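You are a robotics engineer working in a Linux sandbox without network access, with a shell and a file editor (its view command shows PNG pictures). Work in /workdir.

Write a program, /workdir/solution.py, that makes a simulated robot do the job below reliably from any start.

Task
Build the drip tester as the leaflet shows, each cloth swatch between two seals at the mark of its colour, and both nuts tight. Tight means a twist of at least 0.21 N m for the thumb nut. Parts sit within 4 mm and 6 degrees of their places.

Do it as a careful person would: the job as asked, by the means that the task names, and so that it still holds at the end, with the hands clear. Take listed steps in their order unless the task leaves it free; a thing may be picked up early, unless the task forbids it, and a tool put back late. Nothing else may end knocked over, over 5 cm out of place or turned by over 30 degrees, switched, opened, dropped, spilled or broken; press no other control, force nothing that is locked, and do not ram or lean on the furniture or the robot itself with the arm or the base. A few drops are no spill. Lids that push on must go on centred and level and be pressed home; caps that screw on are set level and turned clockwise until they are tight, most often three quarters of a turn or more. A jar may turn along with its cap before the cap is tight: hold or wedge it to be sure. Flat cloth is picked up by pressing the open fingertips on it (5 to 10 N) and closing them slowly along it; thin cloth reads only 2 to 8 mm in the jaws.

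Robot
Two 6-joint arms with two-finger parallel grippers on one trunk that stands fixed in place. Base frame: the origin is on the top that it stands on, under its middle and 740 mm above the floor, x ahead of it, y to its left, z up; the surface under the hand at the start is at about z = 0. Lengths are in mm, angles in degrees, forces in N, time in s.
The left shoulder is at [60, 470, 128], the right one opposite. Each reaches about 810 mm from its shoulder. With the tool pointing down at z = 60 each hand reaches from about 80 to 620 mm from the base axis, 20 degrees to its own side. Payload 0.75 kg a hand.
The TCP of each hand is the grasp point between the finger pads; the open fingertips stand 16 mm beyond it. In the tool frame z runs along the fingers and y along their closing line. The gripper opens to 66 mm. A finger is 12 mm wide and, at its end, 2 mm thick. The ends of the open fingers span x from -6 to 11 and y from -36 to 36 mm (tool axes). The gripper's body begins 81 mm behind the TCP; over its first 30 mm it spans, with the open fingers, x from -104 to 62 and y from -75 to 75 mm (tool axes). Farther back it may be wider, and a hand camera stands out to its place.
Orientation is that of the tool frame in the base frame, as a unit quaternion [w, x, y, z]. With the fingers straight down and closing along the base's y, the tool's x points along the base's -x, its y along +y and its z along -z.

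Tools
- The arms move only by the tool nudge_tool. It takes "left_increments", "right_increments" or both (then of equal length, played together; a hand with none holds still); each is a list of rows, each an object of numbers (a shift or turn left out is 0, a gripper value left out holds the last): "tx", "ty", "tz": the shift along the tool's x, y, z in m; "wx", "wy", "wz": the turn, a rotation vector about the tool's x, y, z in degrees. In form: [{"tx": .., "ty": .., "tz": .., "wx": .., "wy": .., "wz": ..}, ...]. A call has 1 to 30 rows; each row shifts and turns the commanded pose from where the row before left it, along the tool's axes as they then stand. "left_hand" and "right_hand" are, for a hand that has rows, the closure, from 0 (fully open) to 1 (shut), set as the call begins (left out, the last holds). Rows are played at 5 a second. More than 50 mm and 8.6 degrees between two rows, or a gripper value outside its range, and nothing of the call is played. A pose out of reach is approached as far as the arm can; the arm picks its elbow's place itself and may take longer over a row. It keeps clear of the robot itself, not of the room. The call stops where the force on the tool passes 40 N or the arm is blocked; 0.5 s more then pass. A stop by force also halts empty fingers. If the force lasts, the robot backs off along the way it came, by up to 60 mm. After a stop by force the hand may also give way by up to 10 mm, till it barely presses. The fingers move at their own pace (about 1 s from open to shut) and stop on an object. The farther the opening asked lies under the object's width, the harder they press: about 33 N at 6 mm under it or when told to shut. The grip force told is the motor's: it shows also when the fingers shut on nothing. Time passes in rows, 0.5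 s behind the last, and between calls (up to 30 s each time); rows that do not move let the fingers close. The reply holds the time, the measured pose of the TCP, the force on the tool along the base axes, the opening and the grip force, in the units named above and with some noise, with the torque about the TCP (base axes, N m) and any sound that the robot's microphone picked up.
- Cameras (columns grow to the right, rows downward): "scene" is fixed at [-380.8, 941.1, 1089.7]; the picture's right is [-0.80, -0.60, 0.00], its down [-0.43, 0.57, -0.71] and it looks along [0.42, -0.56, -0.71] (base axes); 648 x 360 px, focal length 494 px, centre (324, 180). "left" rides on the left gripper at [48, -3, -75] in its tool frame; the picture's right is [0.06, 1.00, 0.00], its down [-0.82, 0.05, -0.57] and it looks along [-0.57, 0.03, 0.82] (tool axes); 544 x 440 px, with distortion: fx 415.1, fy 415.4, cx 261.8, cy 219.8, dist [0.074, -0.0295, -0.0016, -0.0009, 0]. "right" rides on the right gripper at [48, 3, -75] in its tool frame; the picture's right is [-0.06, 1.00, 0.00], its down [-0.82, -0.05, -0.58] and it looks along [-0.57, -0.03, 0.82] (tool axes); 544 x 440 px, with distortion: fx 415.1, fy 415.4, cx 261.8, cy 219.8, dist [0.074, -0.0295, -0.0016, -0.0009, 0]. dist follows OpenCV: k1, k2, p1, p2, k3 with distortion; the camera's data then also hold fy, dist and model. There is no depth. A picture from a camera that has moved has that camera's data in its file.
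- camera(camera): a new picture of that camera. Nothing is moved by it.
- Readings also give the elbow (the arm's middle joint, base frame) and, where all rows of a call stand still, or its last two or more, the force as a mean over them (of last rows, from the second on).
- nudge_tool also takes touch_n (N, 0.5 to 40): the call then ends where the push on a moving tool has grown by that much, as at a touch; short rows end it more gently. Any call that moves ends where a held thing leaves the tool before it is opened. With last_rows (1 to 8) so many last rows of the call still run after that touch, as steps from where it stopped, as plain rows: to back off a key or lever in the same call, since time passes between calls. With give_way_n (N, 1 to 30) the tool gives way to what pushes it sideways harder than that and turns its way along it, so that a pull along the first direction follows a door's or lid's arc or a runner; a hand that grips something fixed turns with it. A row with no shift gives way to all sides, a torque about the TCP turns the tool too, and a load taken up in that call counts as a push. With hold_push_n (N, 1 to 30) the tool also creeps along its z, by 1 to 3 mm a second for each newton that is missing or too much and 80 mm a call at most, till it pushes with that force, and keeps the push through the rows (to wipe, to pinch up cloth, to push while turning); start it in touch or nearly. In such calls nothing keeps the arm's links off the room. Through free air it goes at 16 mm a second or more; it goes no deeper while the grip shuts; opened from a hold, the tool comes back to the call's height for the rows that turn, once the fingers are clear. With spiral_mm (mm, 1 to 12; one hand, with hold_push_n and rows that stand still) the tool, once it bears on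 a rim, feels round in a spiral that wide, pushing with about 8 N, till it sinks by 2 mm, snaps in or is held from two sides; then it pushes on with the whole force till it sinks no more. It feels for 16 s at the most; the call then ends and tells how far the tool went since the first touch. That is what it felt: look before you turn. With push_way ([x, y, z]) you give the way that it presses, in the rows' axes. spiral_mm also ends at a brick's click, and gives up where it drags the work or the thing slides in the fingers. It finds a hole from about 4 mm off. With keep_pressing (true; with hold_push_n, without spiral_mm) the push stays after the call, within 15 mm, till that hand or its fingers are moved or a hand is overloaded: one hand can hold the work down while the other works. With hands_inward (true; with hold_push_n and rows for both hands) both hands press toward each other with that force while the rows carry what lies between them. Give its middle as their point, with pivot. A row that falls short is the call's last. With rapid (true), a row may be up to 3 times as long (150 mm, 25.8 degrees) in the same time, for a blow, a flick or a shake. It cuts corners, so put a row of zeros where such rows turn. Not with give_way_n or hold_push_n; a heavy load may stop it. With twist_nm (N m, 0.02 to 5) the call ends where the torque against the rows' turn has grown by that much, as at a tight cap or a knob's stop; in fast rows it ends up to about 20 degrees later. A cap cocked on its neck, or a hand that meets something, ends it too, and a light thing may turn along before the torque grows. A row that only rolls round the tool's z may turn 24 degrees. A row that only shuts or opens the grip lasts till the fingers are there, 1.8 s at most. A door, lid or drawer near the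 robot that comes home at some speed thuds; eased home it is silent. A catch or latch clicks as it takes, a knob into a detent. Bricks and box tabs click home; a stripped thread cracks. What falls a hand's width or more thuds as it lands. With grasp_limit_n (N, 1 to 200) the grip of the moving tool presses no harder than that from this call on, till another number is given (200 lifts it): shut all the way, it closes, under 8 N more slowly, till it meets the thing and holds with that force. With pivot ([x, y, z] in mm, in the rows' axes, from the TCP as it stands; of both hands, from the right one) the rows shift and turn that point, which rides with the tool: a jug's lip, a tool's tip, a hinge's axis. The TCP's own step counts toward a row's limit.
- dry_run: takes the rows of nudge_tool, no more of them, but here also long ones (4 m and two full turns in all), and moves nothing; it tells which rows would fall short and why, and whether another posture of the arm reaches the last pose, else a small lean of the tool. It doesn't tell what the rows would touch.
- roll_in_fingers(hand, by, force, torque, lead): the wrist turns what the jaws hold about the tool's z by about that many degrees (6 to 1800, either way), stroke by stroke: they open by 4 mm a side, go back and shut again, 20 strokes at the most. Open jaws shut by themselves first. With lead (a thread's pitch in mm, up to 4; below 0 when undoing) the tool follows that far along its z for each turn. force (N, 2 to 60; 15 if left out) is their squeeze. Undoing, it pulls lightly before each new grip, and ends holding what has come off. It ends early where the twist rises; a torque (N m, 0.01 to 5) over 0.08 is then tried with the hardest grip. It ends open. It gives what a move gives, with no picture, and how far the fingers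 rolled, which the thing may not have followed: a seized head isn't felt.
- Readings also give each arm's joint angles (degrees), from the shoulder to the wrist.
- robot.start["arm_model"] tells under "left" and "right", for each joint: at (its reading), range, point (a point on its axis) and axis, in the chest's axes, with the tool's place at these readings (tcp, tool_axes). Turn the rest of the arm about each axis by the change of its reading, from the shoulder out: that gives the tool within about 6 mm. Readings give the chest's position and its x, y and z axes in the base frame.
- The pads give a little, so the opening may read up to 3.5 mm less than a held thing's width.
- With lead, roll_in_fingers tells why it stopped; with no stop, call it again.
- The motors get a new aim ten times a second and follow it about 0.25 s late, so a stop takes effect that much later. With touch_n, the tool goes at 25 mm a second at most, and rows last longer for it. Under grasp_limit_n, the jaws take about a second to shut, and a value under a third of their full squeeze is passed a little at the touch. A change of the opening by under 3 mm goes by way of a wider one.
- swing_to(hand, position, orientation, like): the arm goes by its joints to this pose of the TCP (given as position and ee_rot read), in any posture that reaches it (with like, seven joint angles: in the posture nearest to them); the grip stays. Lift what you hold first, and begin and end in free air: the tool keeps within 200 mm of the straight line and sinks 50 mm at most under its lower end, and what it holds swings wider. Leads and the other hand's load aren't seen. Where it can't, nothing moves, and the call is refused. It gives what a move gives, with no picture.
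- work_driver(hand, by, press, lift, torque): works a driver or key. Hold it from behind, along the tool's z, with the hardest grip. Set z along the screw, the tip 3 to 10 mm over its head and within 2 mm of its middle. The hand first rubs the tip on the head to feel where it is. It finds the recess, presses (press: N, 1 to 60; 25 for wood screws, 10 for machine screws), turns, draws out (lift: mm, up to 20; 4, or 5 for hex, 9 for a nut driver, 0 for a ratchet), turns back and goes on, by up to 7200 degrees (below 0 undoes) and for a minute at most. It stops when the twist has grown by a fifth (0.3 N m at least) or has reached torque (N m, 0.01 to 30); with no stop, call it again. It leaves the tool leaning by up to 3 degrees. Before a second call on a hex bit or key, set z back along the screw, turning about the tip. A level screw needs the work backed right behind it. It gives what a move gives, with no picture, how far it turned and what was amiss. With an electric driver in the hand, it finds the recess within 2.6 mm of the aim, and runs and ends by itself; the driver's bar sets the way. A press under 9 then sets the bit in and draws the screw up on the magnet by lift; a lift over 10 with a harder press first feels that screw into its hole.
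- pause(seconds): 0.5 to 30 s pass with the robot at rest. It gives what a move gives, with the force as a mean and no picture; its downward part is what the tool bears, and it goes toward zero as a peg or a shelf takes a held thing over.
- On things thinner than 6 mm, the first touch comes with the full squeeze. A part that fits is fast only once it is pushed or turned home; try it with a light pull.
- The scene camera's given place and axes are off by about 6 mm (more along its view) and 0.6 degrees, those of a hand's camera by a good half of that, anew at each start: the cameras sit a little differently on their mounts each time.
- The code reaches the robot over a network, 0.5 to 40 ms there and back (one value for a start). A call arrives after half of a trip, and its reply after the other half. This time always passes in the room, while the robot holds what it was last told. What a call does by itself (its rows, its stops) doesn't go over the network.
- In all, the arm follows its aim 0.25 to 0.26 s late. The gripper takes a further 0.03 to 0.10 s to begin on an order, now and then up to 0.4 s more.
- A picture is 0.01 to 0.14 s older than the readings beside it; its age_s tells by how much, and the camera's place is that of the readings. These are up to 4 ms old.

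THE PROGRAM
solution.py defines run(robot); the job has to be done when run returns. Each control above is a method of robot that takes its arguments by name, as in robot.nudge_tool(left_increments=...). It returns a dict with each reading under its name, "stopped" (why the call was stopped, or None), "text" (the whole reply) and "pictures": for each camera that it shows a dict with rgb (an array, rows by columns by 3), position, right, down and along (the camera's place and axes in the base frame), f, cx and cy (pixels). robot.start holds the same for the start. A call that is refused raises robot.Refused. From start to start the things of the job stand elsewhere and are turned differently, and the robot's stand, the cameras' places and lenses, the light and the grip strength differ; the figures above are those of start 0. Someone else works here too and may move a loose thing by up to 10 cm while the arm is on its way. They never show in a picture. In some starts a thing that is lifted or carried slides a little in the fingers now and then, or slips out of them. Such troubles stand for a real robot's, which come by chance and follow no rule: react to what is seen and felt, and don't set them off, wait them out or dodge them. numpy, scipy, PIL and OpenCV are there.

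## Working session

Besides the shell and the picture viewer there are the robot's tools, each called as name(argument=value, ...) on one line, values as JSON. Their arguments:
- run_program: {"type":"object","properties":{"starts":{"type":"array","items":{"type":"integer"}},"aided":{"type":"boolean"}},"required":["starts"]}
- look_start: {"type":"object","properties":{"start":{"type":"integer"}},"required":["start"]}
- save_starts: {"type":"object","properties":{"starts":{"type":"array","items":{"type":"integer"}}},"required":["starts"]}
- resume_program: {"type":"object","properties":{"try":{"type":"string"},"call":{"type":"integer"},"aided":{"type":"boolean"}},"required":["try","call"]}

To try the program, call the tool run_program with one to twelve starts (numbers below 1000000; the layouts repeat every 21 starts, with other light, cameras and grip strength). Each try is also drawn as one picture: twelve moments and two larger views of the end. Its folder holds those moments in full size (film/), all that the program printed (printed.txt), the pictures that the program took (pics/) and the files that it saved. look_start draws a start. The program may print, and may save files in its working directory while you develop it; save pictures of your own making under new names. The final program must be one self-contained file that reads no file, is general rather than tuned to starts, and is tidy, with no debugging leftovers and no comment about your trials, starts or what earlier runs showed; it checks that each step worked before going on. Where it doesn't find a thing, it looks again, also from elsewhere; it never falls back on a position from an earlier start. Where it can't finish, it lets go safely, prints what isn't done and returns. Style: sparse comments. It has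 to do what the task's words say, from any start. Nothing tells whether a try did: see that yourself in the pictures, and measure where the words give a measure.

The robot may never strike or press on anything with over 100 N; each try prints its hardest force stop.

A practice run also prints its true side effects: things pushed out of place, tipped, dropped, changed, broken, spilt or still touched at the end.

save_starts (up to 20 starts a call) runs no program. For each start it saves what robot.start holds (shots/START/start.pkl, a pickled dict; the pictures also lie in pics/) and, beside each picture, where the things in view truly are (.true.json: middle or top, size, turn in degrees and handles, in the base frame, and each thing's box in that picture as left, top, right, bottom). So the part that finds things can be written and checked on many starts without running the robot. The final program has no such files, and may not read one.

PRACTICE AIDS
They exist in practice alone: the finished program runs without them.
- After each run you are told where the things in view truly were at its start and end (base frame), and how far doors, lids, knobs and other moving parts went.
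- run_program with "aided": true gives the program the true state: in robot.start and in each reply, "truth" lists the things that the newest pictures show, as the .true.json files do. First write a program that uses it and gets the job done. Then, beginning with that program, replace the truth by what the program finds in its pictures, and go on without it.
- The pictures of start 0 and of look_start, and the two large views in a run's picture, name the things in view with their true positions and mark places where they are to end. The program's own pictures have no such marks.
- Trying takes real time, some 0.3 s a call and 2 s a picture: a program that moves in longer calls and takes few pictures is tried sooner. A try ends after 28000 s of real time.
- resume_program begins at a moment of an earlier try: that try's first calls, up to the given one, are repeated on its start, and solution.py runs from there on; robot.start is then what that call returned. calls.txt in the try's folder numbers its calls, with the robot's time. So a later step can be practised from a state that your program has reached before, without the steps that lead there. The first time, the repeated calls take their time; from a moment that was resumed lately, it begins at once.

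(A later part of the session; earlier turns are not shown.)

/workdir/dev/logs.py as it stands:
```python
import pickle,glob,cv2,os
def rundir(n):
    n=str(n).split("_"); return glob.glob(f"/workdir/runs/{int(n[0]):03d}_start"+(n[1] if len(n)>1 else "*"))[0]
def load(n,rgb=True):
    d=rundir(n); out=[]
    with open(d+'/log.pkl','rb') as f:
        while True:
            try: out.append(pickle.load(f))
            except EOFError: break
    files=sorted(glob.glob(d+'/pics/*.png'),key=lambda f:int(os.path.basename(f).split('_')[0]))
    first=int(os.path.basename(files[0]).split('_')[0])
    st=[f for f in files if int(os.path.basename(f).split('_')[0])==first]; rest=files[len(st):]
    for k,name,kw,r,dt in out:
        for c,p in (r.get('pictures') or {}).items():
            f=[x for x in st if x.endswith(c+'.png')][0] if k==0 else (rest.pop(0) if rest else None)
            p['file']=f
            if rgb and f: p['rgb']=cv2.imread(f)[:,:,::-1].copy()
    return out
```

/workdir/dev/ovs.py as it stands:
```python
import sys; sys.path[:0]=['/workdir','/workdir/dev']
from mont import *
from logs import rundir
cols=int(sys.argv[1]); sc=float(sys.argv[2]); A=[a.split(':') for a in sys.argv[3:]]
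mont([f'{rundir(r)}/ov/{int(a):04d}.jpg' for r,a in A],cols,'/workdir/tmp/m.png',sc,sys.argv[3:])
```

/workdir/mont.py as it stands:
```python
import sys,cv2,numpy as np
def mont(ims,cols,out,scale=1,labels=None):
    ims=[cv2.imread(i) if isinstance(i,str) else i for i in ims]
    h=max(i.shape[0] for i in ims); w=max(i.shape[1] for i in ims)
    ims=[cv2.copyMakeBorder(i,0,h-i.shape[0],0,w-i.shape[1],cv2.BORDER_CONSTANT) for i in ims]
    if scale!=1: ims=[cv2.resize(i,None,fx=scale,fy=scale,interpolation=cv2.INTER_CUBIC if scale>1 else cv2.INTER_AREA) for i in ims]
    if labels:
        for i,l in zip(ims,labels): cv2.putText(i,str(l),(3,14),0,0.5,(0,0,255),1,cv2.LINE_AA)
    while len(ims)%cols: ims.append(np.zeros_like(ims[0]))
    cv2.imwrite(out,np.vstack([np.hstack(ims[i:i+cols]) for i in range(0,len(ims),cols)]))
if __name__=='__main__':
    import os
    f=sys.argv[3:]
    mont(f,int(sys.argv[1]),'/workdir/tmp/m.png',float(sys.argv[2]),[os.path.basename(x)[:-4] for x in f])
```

run_program(starts=[78,79,80,81,82,83,84,85,86,87,88,89])

```text
start 78: the program ran to its end; ended at 1412 s after 2915 calls; force stops 0; side effects: none; picture: runs/021_start78/film.png
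truly, at the start (base frame, mm): drip tester base middle [303.0, -78.0, 63.0], turned -90.0 degrees; white lower plate middle [453.0, 70.0, 17.0], turned -86.0 degrees; teal upper plate middle [469.0, -263.0, 14.0], turned 92.0 degrees; tube yoke middle [361.0, -517.0, 9.0], turned 103.0 degrees; drip cup middle [62.0, 267.0, 18.0], turned 43.0 degrees; spacer sleeve middle [196.0, 109.0, 25.0], turned 171.0 degrees; rubber seal middle [264.0, 144.0, 4.0], turned -83.0 degrees; rubber seal middle [257.0, 242.0, 4.0], turned -82.0 degrees; blue swatch hoop middle [241.0, -323.0, 4.0], turned -16.0 degrees; water tube middle [305.0, -307.0, 60.0], turned 6.0 degrees; funnel middle [269.0, 364.0, 28.0], turned -128.0 degrees; drip cup middle [166.0, -31.0, 18.0], turned 119.0 degrees; spacer sleeve middle [496.0, 363.0, 25.0], turned 48.0 degrees; rubber seal middle [375.0, 176.0, 4.0], turned -86.0 degrees; rubber seal middle [397.0, 417.0, 4.0], turned 55.0 degrees; orange swatch hoop middle [97.0, -313.0, 4.0], turned 119.0 degrees
truly, at the end (base frame, mm): drip tester base middle [303.0, -78.0, 63.0], turned -90.0 degrees; white lower plate middle [303.0, -79.0, 81.0], turned -90.0 degrees; teal upper plate middle [304.0, -78.0, 112.0], turned 90.0 degrees; tube yoke middle [303.0, -78.0, 227.0], turned -90.0 degrees; water tube middle [304.0, -38.0, 168.0], turned 94.0 degrees; funnel middle [303.0, -37.0, 247.0], turned -161.0 degrees; water tube middle [303.0, -118.0, 168.0], turned 136.0 degrees; funnel middle [303.0, -119.0, 247.0], turned 80.0 degrees; thumb nut middle [302.0, -184.0, 116.0], turned 112.0 degrees; thumb nut middle [304.0, 28.0, 116.0], turned 127.0 degrees; funnel block middle [418.0, 305.0, 13.0], turned -90.0 degrees
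group 3 real 2275 troubles 7 drops 4 open []

start 79: the program ran to its end; ended at 573 s after 430 calls; force stops 0; side effects: none; picture: runs/021_start79/film.png
truly, at the start (base frame, mm): drip tester base middle [283.0, 5.0, 63.0], turned -90.0 degrees; white lower plate middle [418.0, 130.0, 17.0], turned -90.0 degrees; teal upper plate middle [423.0, -171.0, 14.0], turned -96.0 degrees; tube yoke middle [297.0, -409.0, 9.0], turned -162.0 degrees; drip cup middle [150.0, 3.0, 18.0], turned -94.0 degrees; spacer sleeve middle [122.0, 198.0, 25.0], turned -130.0 degrees; rubber seal middle [338.0, 198.0, 4.0], turned -95.0 degrees; rubber seal middle [255.0, 254.0, 4.0], turned -118.0 degrees; blue swatch hoop middle [82.0, -276.0, 4.0], turned -167.0 degrees; water tube middle [316.0, -172.0, 60.0], turned -180.0 degrees; funnel middle [429.0, 458.0, 28.0], turned 96.0 degrees; spacer sleeve middle [265.0, 427.0, 25.0], turned -22.0 degrees; rubber seal middle [326.0, 301.0, 4.0], turned -101.0 degrees; rubber seal middle [265.0, 508.0, 4.0], turned -171.0 degrees; orange swatch hoop middle [141.0, -182.0, 4.0], turned 141.0 degrees; water tube middle [46.0, -174.0, 60.0], turned 136.0 degrees
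truly, at the end (base frame, mm): drip tester base middle [283.0, 5.0, 63.0], turned -90.0 degrees; white lower plate middle [284.0, 4.0, 81.0], turned -90.0 degrees; teal upper plate middle [284.0, 5.0, 112.0], turned -90.0 degrees; tube yoke middle [297.0, -409.0, 9.0], turned -162.0 degrees; rubber seal middle [284.0, 45.0, 78.0], turned -138.0 degrees; rubber seal middle [283.0, -35.0, 94.0], turned -163.0 degrees; blue swatch hoop middle [284.0, 45.0, 86.0], turned -152.0 degrees; water tube middle [316.0, -172.0, 60.0], turned -180.0 degrees; funnel middle [429.0, 458.0, 28.0], turned 96.0 degrees; rubber seal middle [282.0, -36.0, 78.0], turned -162.0 degrees; rubber seal middle [284.0, 43.0, 94.0], turned 62.0 degrees; orange swatch hoop middle [285.0, -35.0, 86.0], turned 110.0 degrees; water tube middle [46.0, -174.0, 60.0], turned 136.0 degrees; funnel middle [562.0, 216.0, 28.0], turned 23.0 degrees; thumb nut middle [240.0, -289.0, 8.0], turned 138.0 degrees; thumb nut middle [330.0, -525.0, 8.0], turned 11.0 degrees
group 1 real 852 troubles 3 drops 3 open ['nut', 'nut']

start 80: the program ran to its end; ended at 583 s after 410 calls; force stops 0; side effects: none; picture: runs/021_start80/film.png
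truly, at the start (base frame, mm): drip tester base middle [303.0, -34.0, 63.0], turned -93.0 degrees; white lower plate middle [403.0, 249.0, 17.0], turned -87.0 degrees; teal upper plate middle [413.0, -46.0, 14.0], turned -90.0 degrees; tube yoke middle [493.0, -269.0, 9.0], turned 128.0 degrees; drip cup middle [571.0, 312.0, 18.0], turned 154.0 degrees; spacer sleeve middle [275.0, 333.0, 25.0], turned -173.0 degrees; rubber seal middle [322.0, 172.0, 4.0], turned -80.0 degrees; rubber seal middle [323.0, 446.0, 4.0], turned -69.0 degrees; blue swatch hoop middle [109.0, -39.0, 4.0], turned 148.0 degrees; water tube middle [28.0, -250.0, 60.0], turned 11.0 degrees; funnel middle [238.0, 409.0, 28.0], turned -24.0 degrees; spacer sleeve middle [491.0, 471.0, 25.0], turned 46.0 degrees; rubber seal middle [321.0, 269.0, 4.0], turned -106.0 degrees; rubber seal middle [355.0, 566.0, 4.0], turned -120.0 degrees; orange swatch hoop middle [270.0, -354.0, 4.0], turned -39.0 degrees; water tube middle [230.0, -278.0, 60.0], turned 73.0 degrees
truly, at the end (base frame, mm): drip tester base middle [303.0, -34.0, 63.0], turned -93.0 degrees; white lower plate middle [303.0, -34.0, 81.0], turned -93.0 degrees; teal upper plate middle [303.0, -34.0, 112.0], turned -93.0 degrees; tube yoke middle [493.0, -269.0, 9.0], turned 128.0 degrees; rubber seal middle [301.0, -73.0, 78.0], turned -98.0 degrees; rubber seal middle [306.0, 5.0, 94.0], turned -130.0 degrees; blue swatch hoop middle [306.0, 5.0, 86.0], turned 115.0 degrees; water tube middle [28.0, -250.0, 60.0], turned 11.0 degrees; funnel middle [238.0, 409.0, 28.0], turned -24.0 degrees; rubber seal middle [301.0, -75.0, 94.0], turned 101.0 degrees; rubber seal middle [307.0, 6.0, 78.0], turned 132.0 degrees; orange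 swatch hoop middle [301.0, -74.0, 86.0], turned -27.0 degrees; water tube middle [230.0, -278.0, 60.0], turned 73.0 degrees; funnel middle [235.0, 560.0, 28.0], turned -39.0 degrees; thumb nut middle [285.0, -239.0, 8.0], turned -6.0 degrees; thumb nut middle [338.0, -438.0, 8.0], turned -39.0 degrees
group 1 real 815 troubles 3 drops 3 open ['nut', 'nut']

start 81: the program ran to its end; ended at 735 s after 1412 calls; force stops 2, the hardest at 116 N; side effects: none; picture: runs/021_start81/film.png
truly, at the start (base frame, mm): drip tester base middle [255.0, -119.0, 63.0], turned -87.0 degrees; white lower plate middle [403.0, 23.0, 17.0], turned -98.0 degrees; teal upper plate middle [368.0, -250.0, 14.0], turned -90.0 degrees; tube yoke middle [435.0, -486.0, 9.0], turned 152.0 degrees; drip cup middle [144.0, 254.0, 18.0], turned -157.0 degrees; spacer sleeve middle [49.0, -64.0, 25.0], turned -65.0 degrees; rubber seal middle [287.0, 73.0, 4.0], turned 5.0 degrees; rubber seal middle [195.0, 171.0, 4.0], turned 77.0 degrees; blue swatch hoop middle [79.0, -186.0, 4.0], turned -86.0 degrees; water tube middle [450.0, -388.0, 60.0], turned -117.0 degrees; funnel middle [497.0, 258.0, 28.0], turned -64.0 degrees; drip cup middle [135.0, -80.0, 18.0], turned -171.0 degrees; spacer sleeve middle [189.0, 85.0, 25.0], turned 145.0 degrees; rubber seal middle [300.0, 163.0, 4.0], turned -75.0 degrees; rubber seal middle [196.0, 346.0, 4.0], turned -100.0 degrees; orange swatch hoop middle [354.0, -584.0, 4.0], turned 5.0 degrees
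truly, at the end (base frame, mm): drip tester base middle [254.0, -118.0, 63.0], turned -87.0 degrees; white lower plate middle [403.0, 23.0, 17.0], turned -98.0 degrees; teal upper plate middle [368.0, -250.0, 14.0], turned -90.0 degrees; tube yoke middle [435.0, -486.0, 9.0], turned 152.0 degrees; drip cup middle [144.0, 254.0, 18.0], turned -157.0 degrees; spacer sleeve middle [261.0, -223.0, 39.0], turned -107.0 degrees; rubber seal middle [287.0, 73.0, 4.0], turned 5.0 degrees; rubber seal middle [195.0, 171.0, 4.0], turned 77.0 degrees; blue swatch hoop middle [79.0, -186.0, 4.0], turned -86.0 degrees; water tube middle [450.0, -388.0, 60.0], turned -117.0 degrees; funnel middle [497.0, 258.0, 28.0], turned -64.0 degrees; drip cup middle [163.0, -16.0, 18.0], turned -172.0 degrees; spacer sleeve middle [210.0, -26.0, 23.0], turned 143.0 degrees; rubber seal middle [300.0, 163.0, 4.0], turned -75.0 degrees; rubber seal middle [196.0, 346.0, 4.0], turned -100.0 degrees; orange swatch hoop middle [354.0, -584.0, 4.0], turned 5.0 degrees
group 0 real 1203 troubles 11 drops 2 open ['sleeve', 'cup']

start 82: the program ran to its end; ended at 553 s after 931 calls; force stops 0; side effects: none; picture: runs/021_start82/film.png
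truly, at the start (base frame, mm): drip tester base middle [295.0, 41.0, 63.0], turned -93.0 degrees; white lower plate middle [428.0, 224.0, 17.0], turned -90.0 degrees; teal upper plate middle [415.0, -82.0, 14.0], turned -86.0 degrees; tube yoke middle [373.0, -390.0, 9.0], turned -23.0 degrees; drip cup middle [246.0, 254.0, 18.0], turned -174.0 degrees; spacer sleeve middle [284.0, 573.0, 25.0], turned -1.0 degrees; rubber seal middle [321.0, 244.0, 4.0], turned -77.0 degrees; rubber seal middle [345.0, 435.0, 4.0], turned 137.0 degrees; blue swatch hoop middle [103.0, 60.0, 4.0], turned 150.0 degrees; water tube middle [218.0, -143.0, 60.0], turned 177.0 degrees; funnel middle [343.0, 384.0, 17.0], turned 145.0 degrees; drip cup middle [228.0, 407.0, 18.0], turned -12.0 degrees; spacer sleeve middle [579.0, 393.0, 25.0], turned 146.0 degrees; rubber seal middle [286.0, 329.0, 4.0], turned -71.0 degrees; rubber seal middle [238.0, 489.0, 4.0], turned -125.0 degrees; orange swatch hoop middle [173.0, 24.0, 4.0], turned 88.0 degrees
truly, at the end (base frame, mm): drip tester base middle [295.0, 41.0, 63.0], turned -93.0 degrees; white lower plate middle [428.0, 224.0, 17.0], turned -90.0 degrees; teal upper plate middle [415.0, -82.0, 14.0], turned -86.0 degrees; tube yoke middle [373.0, -390.0, 9.0], turned -23.0 degrees; drip cup middle [246.0, 254.0, 18.0], turned -174.0 degrees; spacer sleeve middle [503.0, 484.0, 9.0], turned -24.0 degrees; rubber seal middle [321.0, 244.0, 4.0], turned -77.0 degrees; rubber seal middle [344.0, 435.0, 4.0], turned 138.0 degrees; blue swatch hoop middle [103.0, 60.0, 4.0], turned 150.0 degrees; water tube middle [218.0, -143.0, 60.0], turned 177.0 degrees; funnel middle [419.0, 496.0, 38.0], turned -177.0 degrees; drip cup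 middle [228.0, 407.0, 18.0], turned -12.0 degrees; spacer sleeve middle [300.0, 147.0, 39.0], turned 51.0 degrees; rubber seal middle [286.0, 329.0, 4.0], turned -71.0 degrees; rubber seal middle [238.0, 489.0, 4.0], turned -125.0 degrees; orange swatch hoop middle [173.0, 24.0, 4.0], turned 88.0 degrees
group 0 ^^
    return umr_maximum(a, axis, None, out, keepdims, initial, where)
ValueError: zero-size array to reduction operation maximum which has no identity

real 942 troubles 4 drops 2 open ['sleeve', 'cup']

start 83: the program ran to its end; ended at 1192 s after 2329 calls; force stops 0; side effects: none; picture: runs/021_start83/film.png
truly, at the start (base frame, mm): drip tester base middle [303.0, -98.0, 63.0], turned -86.0 degrees; white lower plate middle [419.0, 10.0, 17.0], turned -90.0 degrees; teal upper plate middle [426.0, -286.0, 14.0], turned -89.0 degrees; tube yoke middle [541.0, -461.0, 9.0], turned 3.0 degrees; drip cup middle [89.0, 87.0, 18.0], turned -158.0 degrees; spacer sleeve middle [166.0, -156.0, 25.0], turned -170.0 degrees; rubber seal middle [323.0, 83.0, 4.0], turned -90.0 degrees; rubber seal middle [298.0, 232.0, 4.0], turned -147.0 degrees; blue swatch hoop middle [347.0, -305.0, 4.0], turned -13.0 degrees; water tube middle [62.0, -239.0, 60.0], turned 30.0 degrees; funnel middle [188.0, 211.0, 28.0], turned -106.0 degrees; drip cup middle [124.0, 345.0, 18.0], turned 103.0 degrees; spacer sleeve middle [541.0, 231.0, 25.0], turned -42.0 degrees; rubber seal middle [333.0, 144.0, 4.0], turned -89.0 degrees; rubber seal middle [216.0, 337.0, 4.0], turned -68.0 degrees; orange swatch hoop middle [273.0, -328.0, 4.0], turned -86.0 degrees
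truly, at the end (base frame, mm): drip tester base middle [302.0, -97.0, 63.0], turned -86.0 degrees; white lower plate middle [302.0, -96.0, 81.0], turned -86.0 degrees; teal upper plate middle [302.0, -96.0, 112.0], turned -86.0 degrees; tube yoke middle [302.0, -96.0, 227.0], turned 94.0 degrees; water tube middle [305.0, -136.0, 168.0], turned 139.0 degrees; funnel middle [305.0, -136.0, 247.0], turned -130.0 degrees; water tube middle [299.0, -57.0, 168.0], turned 97.0 degrees; funnel middle [299.0, -56.0, 247.0], turned 93.0 degrees; thumb nut middle [295.0, 9.0, 116.0], turned -81.0 degrees; thumb nut middle [310.0, -203.0, 116.0], turned -147.0 degrees; funnel block middle [418.0, 255.0, 13.0], turned -90.0 degrees; leaflet middle [598.0, -134.0, 133.0], turned -83.0 degrees
group 2 real 2017 troubles 4 drops 4 open []

start 84: the program ran to its end; ended at 601 s after 526 calls; force stops 0; side effects: none; picture: runs/021_start84/film.png
truly, at the start (base frame, mm): drip tester base middle [292.0, 78.0, 63.0], turned -98.0 degrees; white lower plate middle [418.0, 230.0, 17.0], turned -90.0 degrees; teal upper plate middle [456.0, -44.0, 14.0], turned -101.0 degrees; tube yoke middle [474.0, -306.0, 9.0], turned -135.0 degrees; drip cup middle [483.0, 204.0, 18.0], turned -91.0 degrees; rubber seal middle [263.0, 301.0, 4.0], turned -96.0 degrees; rubber seal middle [204.0, 383.0, 4.0], turned -6.0 degrees; blue swatch hoop middle [305.0, -171.0, 4.0], turned 4.0 degrees; water tube middle [312.0, -109.0, 60.0], turned -152.0 degrees; funnel middle [258.0, 333.0, 20.0], turned -130.0 degrees; spacer sleeve middle [130.0, 84.0, 25.0], turned -170.0 degrees; rubber seal middle [304.0, 367.0, 4.0], turned -90.0 degrees; rubber seal middle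 [359.0, 495.0, 4.0], turned -87.0 degrees; orange swatch hoop middle [283.0, -242.0, 4.0], turned -42.0 degrees; water tube middle [466.0, -204.0, 60.0], turned 5.0 degrees; funnel middle [520.0, 364.0, 28.0], turned 117.0 degrees
truly, at the end (base frame, mm): drip tester base middle [292.0, 78.0, 63.0], turned -98.0 degrees; white lower plate middle [292.0, 78.0, 81.0], turned -98.0 degrees; teal upper plate middle [292.0, 79.0, 112.0], turned -98.0 degrees; tube yoke middle [474.0, -306.0, 9.0], turned -135.0 degrees; rubber seal middle [298.0, 118.0, 94.0], turned -146.0 degrees; rubber seal middle [287.0, 39.0, 94.0], turned -73.0 degrees; blue swatch hoop middle [299.0, 117.0, 86.0], turned -48.0 degrees; water tube middle [312.0, -109.0, 60.0], turned -152.0 degrees; funnel middle [418.0, 414.0, 38.0], turned 60.0 degrees; rubber seal middle [298.0, 118.0, 78.0], turned 159.0 degrees; rubber seal middle [286.0, 39.0, 78.0], turned -169.0 degrees; orange swatch hoop middle [287.0, 38.0, 86.0], turned -3.0 degrees; water tube middle [466.0, -204.0, 60.0], turned 5.0 degrees; funnel middle [520.0, 364.0, 28.0], turned 117.0 degrees; thumb nut middle [361.0, -186.0, 8.0], turned -94.0 degrees; thumb nut middle [304.0, -403.0, 8.0], turned 172.0 degrees
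group 1 real 889 troubles 3 drops 2 open ['nut', 'nut']

start 85: the program ran to its end; ended at 201 s after 127 calls; force stops 0; side effects: none; picture: runs/021_start85/film.png
truly, at the start (base frame, mm): drip tester base middle [278.0, 88.0, 63.0], turned -96.0 degrees; white lower plate middle [408.0, 217.0, 17.0], turned -92.0 degrees; teal upper plate middle [418.0, -50.0, 14.0], turned -90.0 degrees; tube yoke middle [558.0, -240.0, 9.0], turned 43.0 degrees; drip cup middle [120.0, 37.0, 18.0], turned 121.0 degrees; spacer sleeve middle [360.0, 580.0, 25.0], turned -132.0 degrees; rubber seal middle [302.0, 270.0, 4.0], turned -85.0 degrees; rubber seal middle [324.0, 440.0, 4.0], turned -104.0 degrees; blue swatch hoop middle [392.0, -322.0, 4.0], turned -92.0 degrees; water tube middle [45.0, -262.0, 60.0], turned -80.0 degrees; funnel middle [225.0, 335.0, 28.0], turned -126.0 degrees; drip cup middle [205.0, 450.0, 18.0], turned 20.0 degrees; spacer sleeve middle [164.0, 177.0, 25.0], turned 30.0 degrees; rubber seal middle [313.0, 352.0, 4.0], turned -115.0 degrees; rubber seal middle [255.0, 557.0, 4.0], turned -63.0 degrees; orange swatch hoop middle [445.0, -227.0, 4.0], turned -169.0 degrees
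truly, at the end (base frame, mm): drip tester base middle [278.0, 88.0, 63.0], turned -96.0 degrees; white lower plate middle [408.0, 217.0, 17.0], turned -92.0 degrees; teal upper plate middle [418.0, -50.0, 14.0], turned -90.0 degrees; tube yoke middle [558.0, -240.0, 9.0], turned 43.0 degrees; drip cup middle [120.0, 37.0, 18.0], turned 121.0 degrees; spacer sleeve middle [390.0, 380.0, 25.0], turned -162.0 degrees; rubber seal middle [302.0, 270.0, 4.0], turned -85.0 degrees; rubber seal middle [324.0, 440.0, 4.0], turned -104.0 degrees; blue swatch hoop middle [392.0, -322.0, 4.0], turned -92.0 degrees; water tube middle [45.0, -262.0, 60.0], turned -80.0 degrees; funnel middle [225.0, 335.0, 28.0], turned -126.0 degrees; drip cup middle [205.0, 450.0, 18.0], turned 20.0 degrees; spacer sleeve middle [152.0, 160.0, 9.0], turned 115.0 degrees; rubber seal middle [313.0, 352.0, 4.0], turned -115.0 degrees; rubber seal middle [255.0, 557.0, 4.0], turned -63.0 degrees; orange swatch hoop middle [445.0, -227.0, 4.0], turned -169.0 degrees
group 0 ^^
    return umr_maximum(a, axis, None, out, keepdims, initial, where)
ValueError: zero-size array to reduction operation maximum which has no identity

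real 311 troubles 2 drops 2 open ['sleeve', 'sleeve']

start 86: the program ran to its end; ended at 1004 s after 913 calls; force stops 0; side effects: dt tube0 on the floor; picture: runs/021_start86/film.png
truly, at the start (base frame, mm): drip tester base middle [300.0, -7.0, 63.0], turned -88.0 degrees; white lower plate middle [417.0, 144.0, 17.0], turned -90.0 degrees; teal upper plate middle [419.0, -150.0, 14.0], turned -89.0 degrees; tube yoke middle [222.0, -423.0, 9.0], turned 99.0 degrees; drip cup middle [205.0, 423.0, 18.0], turned -165.0 degrees; spacer sleeve middle [258.0, 421.0, 25.0], turned -10.0 degrees; rubber seal middle [224.0, 196.0, 4.0], turned -80.0 degrees; rubber seal middle [327.0, 332.0, 4.0], turned -59.0 degrees; blue swatch hoop middle [190.0, -150.0, 4.0], turned -16.0 degrees; water tube middle [185.0, -58.0, 60.0], turned -54.0 degrees; funnel middle [219.0, 350.0, 28.0], turned 159.0 degrees; drip cup middle [129.0, 114.0, 18.0], turned 138.0 degrees; spacer sleeve middle [122.0, 309.0, 25.0], turned 35.0 degrees; rubber seal middle [293.0, 246.0, 4.0], turned -78.0 degrees; rubber seal middle [346.0, 424.0, 4.0], turned 53.0 degrees; orange swatch hoop middle [275.0, -200.0, 4.0], turned 99.0 degrees
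truly, at the end (base frame, mm): drip tester base middle [300.0, -7.0, 63.0], turned -88.0 degrees; white lower plate middle [300.0, -7.0, 81.0], turned -88.0 degrees; teal upper plate middle [299.0, -7.0, 112.0], turned -88.0 degrees; tube yoke middle [222.0, -423.0, 9.0], turned 99.0 degrees; drip cup middle [298.0, 32.0, 32.0], turned 167.0 degrees; spacer sleeve middle [296.0, 99.0, 39.0], turned -37.0 degrees; rubber seal middle [299.0, 33.0, 78.0], turned -108.0 degrees; funnel middle [219.0, 350.0, 28.0], turned 159.0 degrees; drip cup middle [301.0, -48.0, 32.0], turned 140.0 degrees; spacer sleeve middle [303.0, -114.0, 39.0], turned -37.0 degrees; rubber seal middle [302.0, -47.0, 78.0], turned -121.0 degrees; rubber seal middle [299.0, 33.0, 94.0], turned -35.0 degrees; water tube middle [339.0, -370.0, 15.0], turned -114.0 degrees; funnel middle [116.0, 217.0, 28.0], turned 142.0 degrees; thumb nut middle [303.0, -113.0, 116.0], turned 100.0 degrees; thumb nut middle [296.0, 99.0, 116.0], turned 103.0 degrees
group 2 ^^
    return umr_maximum(a, axis, None, out, keepdims, initial, where)
ValueError: zero-size array to reduction operation maximum which has no identity

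real 1552 troubles 5 drops 4 open ['tube', 'tube']

start 87: the program ran to its end; ended at 1248 s after 1267 calls; force stops 0; side effects: none; picture: runs/021_start87/film.png
truly, at the start (base frame, mm): drip tester base middle [273.0, -41.0, 63.0], turned -84.0 degrees; white lower plate middle [470.0, 97.0, 17.0], turned -88.0 degrees; teal upper plate middle [397.0, -175.0, 14.0], turned -85.0 degrees; tube yoke middle [360.0, -477.0, 9.0], turned 88.0 degrees; drip cup middle [134.0, 207.0, 18.0], turned 153.0 degrees; spacer sleeve middle [243.0, 185.0, 25.0], turned -60.0 degrees; rubber seal middle [324.0, 191.0, 4.0], turned -75.0 degrees; rubber seal middle [337.0, 326.0, 4.0], turned -95.0 degrees; blue swatch hoop middle [302.0, -343.0, 4.0], turned 161.0 degrees; water tube middle [167.0, -305.0, 60.0], turned -172.0 degrees; funnel middle [247.0, 285.0, 28.0], turned -61.0 degrees; drip cup middle [167.0, 355.0, 18.0], turned 107.0 degrees; spacer sleeve middle [494.0, 417.0, 25.0], turned -43.0 degrees; rubber seal middle [325.0, 261.0, 4.0], turned -94.0 degrees; rubber seal middle [386.0, 512.0, 4.0], turned 131.0 degrees; orange swatch hoop middle [216.0, -371.0, 4.0], turned 121.0 degrees
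truly, at the end (base frame, mm): drip tester base middle [273.0, -41.0, 63.0], turned -84.0 degrees; white lower plate middle [273.0, -41.0, 81.0], turned -84.0 degrees; teal upper plate middle [272.0, -40.0, 112.0], turned 95.0 degrees; tube yoke middle [273.0, -40.0, 227.0], turned -84.0 degrees; water tube middle [277.0, -80.0, 168.0], turned -9.0 degrees; funnel middle [268.0, 0.0, 247.0], turned -84.0 degrees; water tube middle [269.0, -1.0, 168.0], turned -115.0 degrees; funnel middle [276.0, -79.0, 247.0], turned -6.0 degrees; thumb nut middle [262.0, 65.0, 116.0], turned 93.0 degrees; thumb nut middle [283.0, -146.0, 116.0], turned 70.0 degrees; funnel block middle [418.0, 355.0, 13.0], turned -90.0 degrees
group 2 real 1911 troubles 5 drops 4 open []

start 88: the program ran to its end; ended at 1152 s after 854 calls; force stops 0; side effects: none; picture: runs/021_start88/film.png
truly, at the start (base frame, mm): drip tester base middle [289.0, -107.0, 63.0], turned -89.0 degrees; white lower plate middle [418.0, 80.0, 17.0], turned -90.0 degrees; teal upper plate middle [422.0, -192.0, 14.0], turned -87.0 degrees; tube yoke middle [544.0, -485.0, 9.0], turned -148.0 degrees; drip cup middle [251.0, 227.0, 18.0], turned 116.0 degrees; spacer sleeve middle [618.0, 266.0, 25.0], turned -43.0 degrees; rubber seal middle [291.0, 95.0, 4.0], turned -60.0 degrees; rubber seal middle [303.0, 328.0, 4.0], turned -180.0 degrees; blue swatch hoop middle [388.0, -464.0, 4.0], turned -8.0 degrees; water tube middle [206.0, -301.0, 60.0], turned 79.0 degrees; funnel middle [275.0, 101.0, 36.0], turned 139.0 degrees; drip cup middle [522.0, 359.0, 18.0], turned 133.0 degrees; spacer sleeve middle [135.0, 277.0, 25.0], turned 164.0 degrees; rubber seal middle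 [328.0, 250.0, 4.0], turned -89.0 degrees; rubber seal middle [203.0, 428.0, 4.0], turned -46.0 degrees; orange swatch hoop middle [148.0, -44.0, 4.0], turned -76.0 degrees
truly, at the end (base frame, mm): drip tester base middle [288.0, -107.0, 63.0], turned -89.0 degrees; white lower plate middle [288.0, -107.0, 81.0], turned -89.0 degrees; teal upper plate middle [288.0, -107.0, 112.0], turned -89.0 degrees; tube yoke middle [475.0, -278.0, 21.0], turned -61.0 degrees; water tube middle [289.0, -147.0, 168.0], turned 94.0 degrees; funnel middle [336.0, 357.0, 28.0], turned -64.0 degrees; spacer sleeve middle [287.0, -1.0, 39.0], turned -180.0 degrees; water tube middle [288.0, -67.0, 168.0], turned -161.0 degrees; funnel middle [492.0, 283.0, 28.0], turned -99.0 degrees; thumb nut middle [286.0, -1.0, 116.0], turned 98.0 degrees; thumb nut middle [291.0, -213.0, 116.0], turned 55.0 degrees; funnel block middle [418.0, 305.0, 13.0], turned -90.0 degrees
group 3 defeat no yoke is to be found
real 1626 troubles 3 drops 2 open ['yoke', 'funnel']

start 89: the program ran to its end; ended at 1209 s after 1478 calls; force stops 0; side effects: none; picture: runs/021_start89/film.png
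truly, at the start (base frame, mm): drip tester base middle [294.0, 6.0, 63.0], turned -90.0 degrees; white lower plate middle [139.0, 155.0, 17.0], turned -98.0 degrees; teal upper plate middle [418.0, -150.0, 14.0], turned -90.0 degrees; tube yoke middle [339.0, -521.0, 9.0], turned 153.0 degrees; drip cup middle [393.0, 237.0, 18.0], turned -16.0 degrees; spacer sleeve middle [247.0, 484.0, 25.0], turned -11.0 degrees; rubber seal middle [439.0, 138.0, 4.0], turned -117.0 degrees; rubber seal middle [244.0, 371.0, 4.0], turned -96.0 degrees; blue swatch hoop middle [166.0, -163.0, 4.0], turned -85.0 degrees; water tube middle [501.0, -247.0, 60.0], turned -96.0 degrees; drip cup middle [466.0, 35.0, 18.0], turned 24.0 degrees; spacer sleeve middle [179.0, 349.0, 25.0], turned -96.0 degrees; rubber seal middle [230.0, 291.0, 4.0], turned -103.0 degrees; rubber seal middle [308.0, 296.0, 4.0], turned -122.0 degrees; water tube middle [317.0, -222.0, 60.0], turned 113.0 degrees; funnel middle [469.0, 227.0, 28.0], turned -92.0 degrees
truly, at the end (base frame, mm): drip tester base middle [294.0, 7.0, 63.0], turned -90.0 degrees; white lower plate middle [295.0, 6.0, 81.0], turned -90.0 degrees; teal upper plate middle [294.0, 7.0, 112.0], turned -90.0 degrees; tube yoke middle [294.0, 7.0, 227.0], turned -90.0 degrees; water tube middle [294.0, -33.0, 168.0], turned -66.0 degrees; funnel middle [423.0, 448.0, 17.0], turned 173.0 degrees; water tube middle [294.0, 47.0, 168.0], turned 143.0 degrees; funnel middle [294.0, 47.0, 247.0], turned -25.0 degrees; thumb nut middle [294.0, -99.0, 116.0], turned -55.0 degrees; thumb nut middle [294.0, 113.0, 116.0], turned 107.0 degrees; funnel block middle [419.0, 349.0, 13.0], turned -91.0 degrees
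group 3 defeat no funnel is to be found
real 2022 troubles 6 drops 4 open ['funnel']
```

```bash
cd /workdir; for s in 82 85 86; do grep -A30 CRASH runs/021_start$s/trace.txt | grep -E "File \"/workdir" | tail -4 | cut -c1-120; done; for s in 81 82 85 86; do echo "== $s"; grep -E "MOVE|TROUBLE|DROP|DEFEAT|CRASH|END|push" runs/021_start$s/trace.txt | cut -c1-150 | uniq -f1 | grep -B1 -A1 -E "TROUBLE|DROP|push" | grep -v '^--' | head -34; done
```

```text
  File "/workdir/src/h_job.py", line 152, in examine
  File "/workdir/src/h_job.py", line 95, in look
  File "/workdir/dev/harness.py", line 45, in g
  File "/workdir/src/e_world.py", line 103, in see
  File "/workdir/src/h_job.py", line 152, in examine
  File "/workdir/src/h_job.py", line 95, in look
  File "/workdir/dev/harness.py", line 45, in g
  File "/workdir/src/e_world.py", line 104, in see
  File "/workdir/src/h_job.py", line 152, in examine
  File "/workdir/src/h_job.py", line 95, in look
  File "/workdir/dev/harness.py", line 45, in g
  File "/workdir/src/e_world.py", line 103, in see
== 81
  67 MOVE t=69 real=154 sleeve [192.  87.   0.] tip 0 right cost 0.6 tilt 10 turn 75  -> base [106.6   0.   13.4]
  79 DROP sleeve 6 12 [ 266. -223.  152.]
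  79 TROUBLE the sleeve slipped out of the fingers
  88 MOVE t=104 real=198 sleeve [236. -12.  12.] tip 0 right cost 1.2 tilt 10 turn 15  -> base [106.6   0.   13.4]
  99 DROP sleeve 3 9 [ 265. -226.  155.]
  99 TROUBLE the sleeve slipped out of the fingers
 417 MOVE t=138 real=310 sleeve [238. -29.  24.] tip 72 right cost 7.5 tilt 40 turn 359  -> base [-106.6    0.    13.4]
 424 TROUBLE the fingers missed the sleeve
 534 MOVE t=187 real=392 sleeve [243. -26.  23.] tip 91 right cost 9.4 tilt 50 turn 179  -> table [ 100. -100.    0.]
 543 TROUBLE the fingers don't get to the sleeve
 553 MOVE t=220 real=431 sleeve [237. -75.  22.] tip 89 left cost 9.4 tilt 45 turn -179  -> table [180. 100.   0.]
 564 TROUBLE the fingers missed the sleeve
1070 MOVE t=271 real=615 sleeve [233.  -6.  23.] tip 88 right cost 7.3 tilt 45 turn 0  -> table [ 100. -100.    0.]
1079 TROUBLE the fingers don't get to the sleeve
1095 MOVE t=319 real=657 sleeve [241.  -1.  18.] tip 86 right cost 9.2 tilt 45 turn 7  -> table [ 100. -100.    0.]
1106 TROUBLE the fingers missed the sleeve
1148 MOVE t=386 real=741 sleeve [ 52. -63.   0.] tip 0 right cost 4.7 tilt 30 turn 120  -> base [106.6   0.   13.4]
1319 MOVE t=608 real=1052 sleeve [ 524. -315.   46.] tip 111 right cost 9.9 tilt 80 turn 15  -> table [ 431.49 -556.49   10.  ]
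1323 TROUBLE the sleeve is not where it was
1356 MOVE t=641 real=1106 sleeve [ 508. -309.   46.] tip 125 right cost 6.3 tilt 80 turn 180  -> table [ 431.49 -556.49   10.  ]
1363 TROUBLE the fingers missed the sleeve
1408 MOVE t=708 real=1179 sleeve [ 649. -277.   10.] tip 90 right cost 7.4 tilt 50 turn 180  -> table [ 560. -460.    0.]
1409 TROUBLE the right arm was stopped: stopped in row 23 (right hand): the force on the tool passed its limit at 116 N (the readings are from after t
1410 MOVE t=724 real=1196 sleeve [ 649. -277.   10.] tip 90 right cost 8.9 tilt 50 turn 180  -> table [ 560. -460.    0.]
1412 TROUBLE the right arm was stopped: stopped in row 3 (right hand): the force on the tool passed its limit at 48 N (the readings are from after the
1412 END t=735 real=1203
== 82
 107 MOVE t=173 real=264 sleeve [287. 573.   0.] tip 0 left cost 0.6 tilt 10 turn 30  -> base [-106.6    0.    13.4]
 118 DROP sleeve 10 18 [344. 218. 160.]
 118 TROUBLE the sleeve slipped out of the fingers
 127 MOVE t=202 real=307 sleeve [582. 391.   0.] tip 0 left cost 2.2 tilt 10 turn 225  -> base [-106.6    0.    13.4]
 138 DROP sleeve 6 17 [463. 253. 164.]
 138 TROUBLE the sleeve slipped out of the fingers
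 324 MOVE t=246 real=428 sleeve [636. 270.  10.] tip 90 left cost 7.1 tilt 50 turn 360  -> table [540. 420.   0.]
 331 TROUBLE the fingers missed the sleeve
 718 MOVE t=304 real=589 sleeve [580. 462.  10.] tip 90 left cost 5.7 tilt 45 turn 0  -> table [420. 580.   0.]
 911 MOVE t=458 real=893 sleeve [372. 409.  10.] tip 90 left cost 15.0 tilt 90 turn 225 w50 -> table [489.49 457.32  10.  ]
 920 TROUBLE the sleeve slipped out of the fingers
 931 CRASH Traceback (most recent call last):
== 85
  73 MOVE t=126 real=208 sleeve [354. 587.   0.] tip 0 left cost 0.6 tilt 10 turn 30  -> base [-106.6    0.    13.4]
  85 DROP sleeve 8 14 [287. 196. 151.]
  85 TROUBLE the sleeve slipped out of the fingers
 104 MOVE t=168 real=263 sleeve [163. 179.   0.] tip 0 left cost 0.6 tilt 10 turn 285  -> base [-106.6    0.    13.4]
 115 DROP sleeve 4 10 [288. 199. 152.]
 115 TROUBLE the sleeve slipped out of the fingers
 127 CRASH Traceback (most recent call last):
== 86
 352 MOVE t=409 real=632 nut [ 319. -301.   -0.] tip 0 right cost 0.0 tilt 0 turn 45  -> base [106.6   0.  108.4]
 363 DROP nut 2 9 [ 316. -151.  158.]
 363 TROUBLE the nut slipped out of the fingers
 375 MOVE t=439 real=673 nut [ 324. -299.   -0.] tip 0 right cost 0.0 tilt 0 turn 15  -> base [106.6   0.  108.4]
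 384 TROUBLE the nut slipped out of the fingers
 618 MOVE t=468 real=814 nut [ 350. -379.   -0.] tip 0 right cost 1.5 tilt 20 turn 60  -> table [140. 100.   0.]
 733 MOVE t=716 real=1151 nut [ 456. -575.   15.] tip 90 right cost 4.7 tilt 45 turn 360  -> table [ 480. -440.    0.]
 741 TROUBLE the nut slipped out of the fingers
 750 MOVE t=741 real=1187 nut [ 458. -575.   13.] tip 87 right cost 4.7 tilt 45 turn 0  -> table [ 480. -440.    0.]
 830 MOVE t=883 real=1413 tube [185. -56.   0.] tip 0 right cost 1.0 tilt 10 turn 75  -> teal plate [40.  0. 10.]
 842 DROP tube 1 7 [307. -48. 152.]
 842 TROUBLE the tube slipped out of the fingers
 882 MOVE t=961 real=1500 tube [ 409. -361.    0.] tip 0 right cost 1.0 tilt 10 turn 15  -> teal plate [40.  0. 10.]
 893 DROP tube 9 13 [300. -43. 154.]
 893 TROUBLE the tube slipped out of the fingers
 913 CRASH Traceback (most recent call last):
```

```bash
cd /workdir; for s in 82 85 86; do grep -A60 CRASH runs/021_start$s/trace.txt | grep -A1 -E "File \"/workdir/src" | tail -9 | cut -c1-170; echo; done; sed -n '/^1408 MOVE/,$p' runs/021_start81/trace.txt | cut -c1-200 | head; grep -E "FOUND" runs/021_start81/trace.txt | cut -c1-150 | head -60
```

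```text
--
  File "/workdir/src/e_world.py", line 291, in adopt
    merit = self.merit(fit, earlier) + 0.1 * (sigmas[2] < 1)
--
  File "/workdir/src/e_world.py", line 326, in merit
    fits.append(self.match(view, thing, self.edges(view, thing)))
--
  File "/workdir/src/e_world.py", line 123, in match
    if np.abs(view.project(view.arm.camera, apply(thing.pose, edges[0])) - before).max() > 5:

--
  File "/workdir/src/e_world.py", line 291, in adopt
    merit = self.merit(fit, earlier) + 0.1 * (sigmas[2] < 1)
--
  File "/workdir/src/e_world.py", line 326, in merit
    fits.append(self.match(view, thing, self.edges(view, thing)))
--
  File "/workdir/src/e_world.py", line 123, in match
    if np.abs(view.project(view.arm.camera, apply(thing.pose, edges[0])) - before).max() > 5:

--
  File "/workdir/src/e_world.py", line 291, in adopt
    merit = self.merit(fit, earlier) + 0.1 * (sigmas[2] < 1)
--
  File "/workdir/src/e_world.py", line 326, in merit
    fits.append(self.match(view, thing, self.edges(view, thing)))
--
  File "/workdir/src/e_world.py", line 123, in match
    if np.abs(view.project(view.arm.camera, apply(thing.pose, edges[0])) - before).max() > 5:

1408 MOVE t=708 real=1179 sleeve [ 649. -277.   10.] tip 90 right cost 7.4 tilt 50 turn 180  -> table [ 560. -460.    0.]
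1408  pick
1409 TROUBLE the right arm was stopped: stopped in row 23 (right hand): the force on the tool passed its limit at 116 N (the readings are from after the stop); the commanded pose is now the measured o
1409  recover
1410   jaws 41.6 -> 41.4 
1410 MOVE t=724 real=1196 sleeve [ 649. -277.   10.] tip 90 right cost 8.9 tilt 50 turn 180  -> table [ 560. -460.    0.]
1410  pick
1412 TROUBLE the right arm was stopped: stopped in row 3 (right hand): the force on the tool passed its limit at 48 N (the readings are from after the stop); the commanded pose is now the measured one
1412 exit
1412 END t=735 real=1203
  41   FOUND nut []
  84   FOUND sleeve [(array([236., -13.,  15.]), 'tip 3', '0.94', 1)]
  86   FOUND sleeve [(array([234., -16.,  14.]), 'tip 4', '1.00', 2)]
  88   FOUND sleeve [(array([236., -12.,  12.]), 'tip 0', '0.97', 3)]
 108   FOUND sleeve [(array([197., -45.,  22.]), 'tip 92', '0.85', 1)]
 111   FOUND sleeve [(array([243., -27.,  20.]), 'tip 84', '0.89', 2)]
 113   FOUND sleeve [(array([238., -29.,  24.]), 'tip 72', '0.90', 3)]
 419   FOUND cup []
 428   FOUND sleeve [(array([237., -24.,  20.]), 'tip 67', '0.55', 1)]
 430   FOUND sleeve [(array([238., -24.,  19.]), 'tip 64', '0.75', 2)]
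 436   FOUND sleeve [(array([237., -75.,  22.]), 'tip 89', '0.90', 3)]
 570   FOUND sleeve [(array([229., -55.,  21.]), 'tip 69', '0.70', 1)]
 573   FOUND sleeve [(array([228., -55.,  24.]), 'tip 72', '0.70', 2)]
 576   FOUND sleeve [(array([243., -55.,  25.]), 'tip 92', '0.75', 3)]
1196   FOUND sleeve [(array([228., -65.,  17.]), 'tip 29', '0.57', 1)]
1226   FOUND sleeve [(array([ 183., -362.,   10.]), 'tip 90', '0.67', 1)]
1252   FOUND sleeve [(array([ 580., -311.,   10.]), 'tip 90', '0.76', 1)]
1254   FOUND sleeve [(array([ 495., -310.,   10.]), 'tip 90', '0.52', 2)]
1256   FOUND sleeve [(array([ 477., -311.,   28.]), 'tip 69', '0.65', 3)]
1373   FOUND sleeve [(array([ 642., -280.,   15.]), 'tip 79', '0.84', 1)]
1378   FOUND sleeve [(array([ 649., -327.,   10.]), 'tip 90', '0.45', 2)]
```

View /workdir/runs/021_start81/film.png

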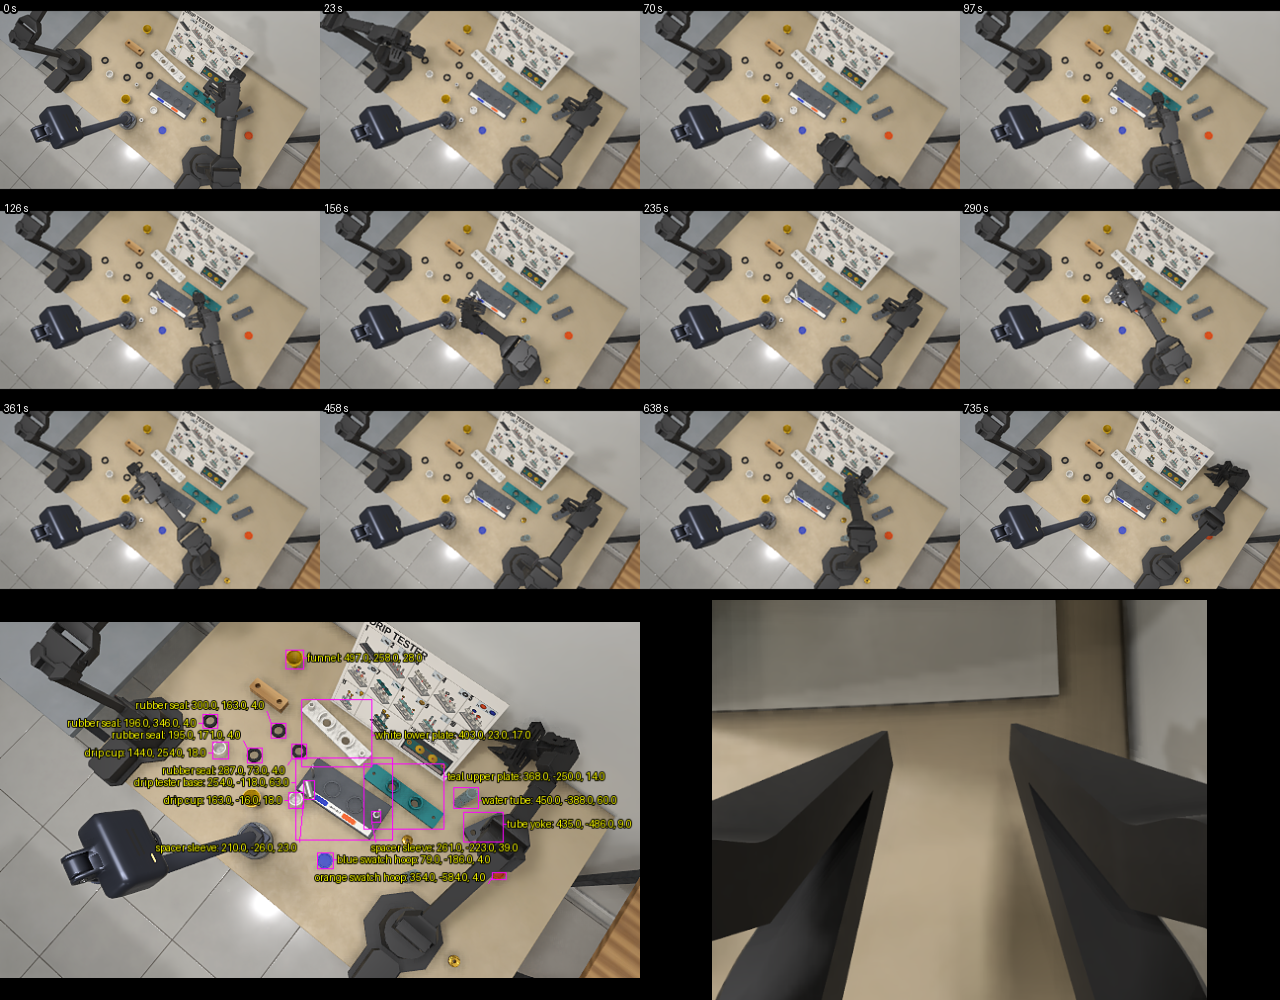

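```bash
cd /workdir/dev; python ovs.py 4 0.44 21_81:108 21_81:111 21_81:113 21_81:419 21_81:421 21_81:436 21_81:1226 21_81:1252 21_81:1254 21_81:1256 21_81:1373 21_81:1378
```

```text
(no output)
```

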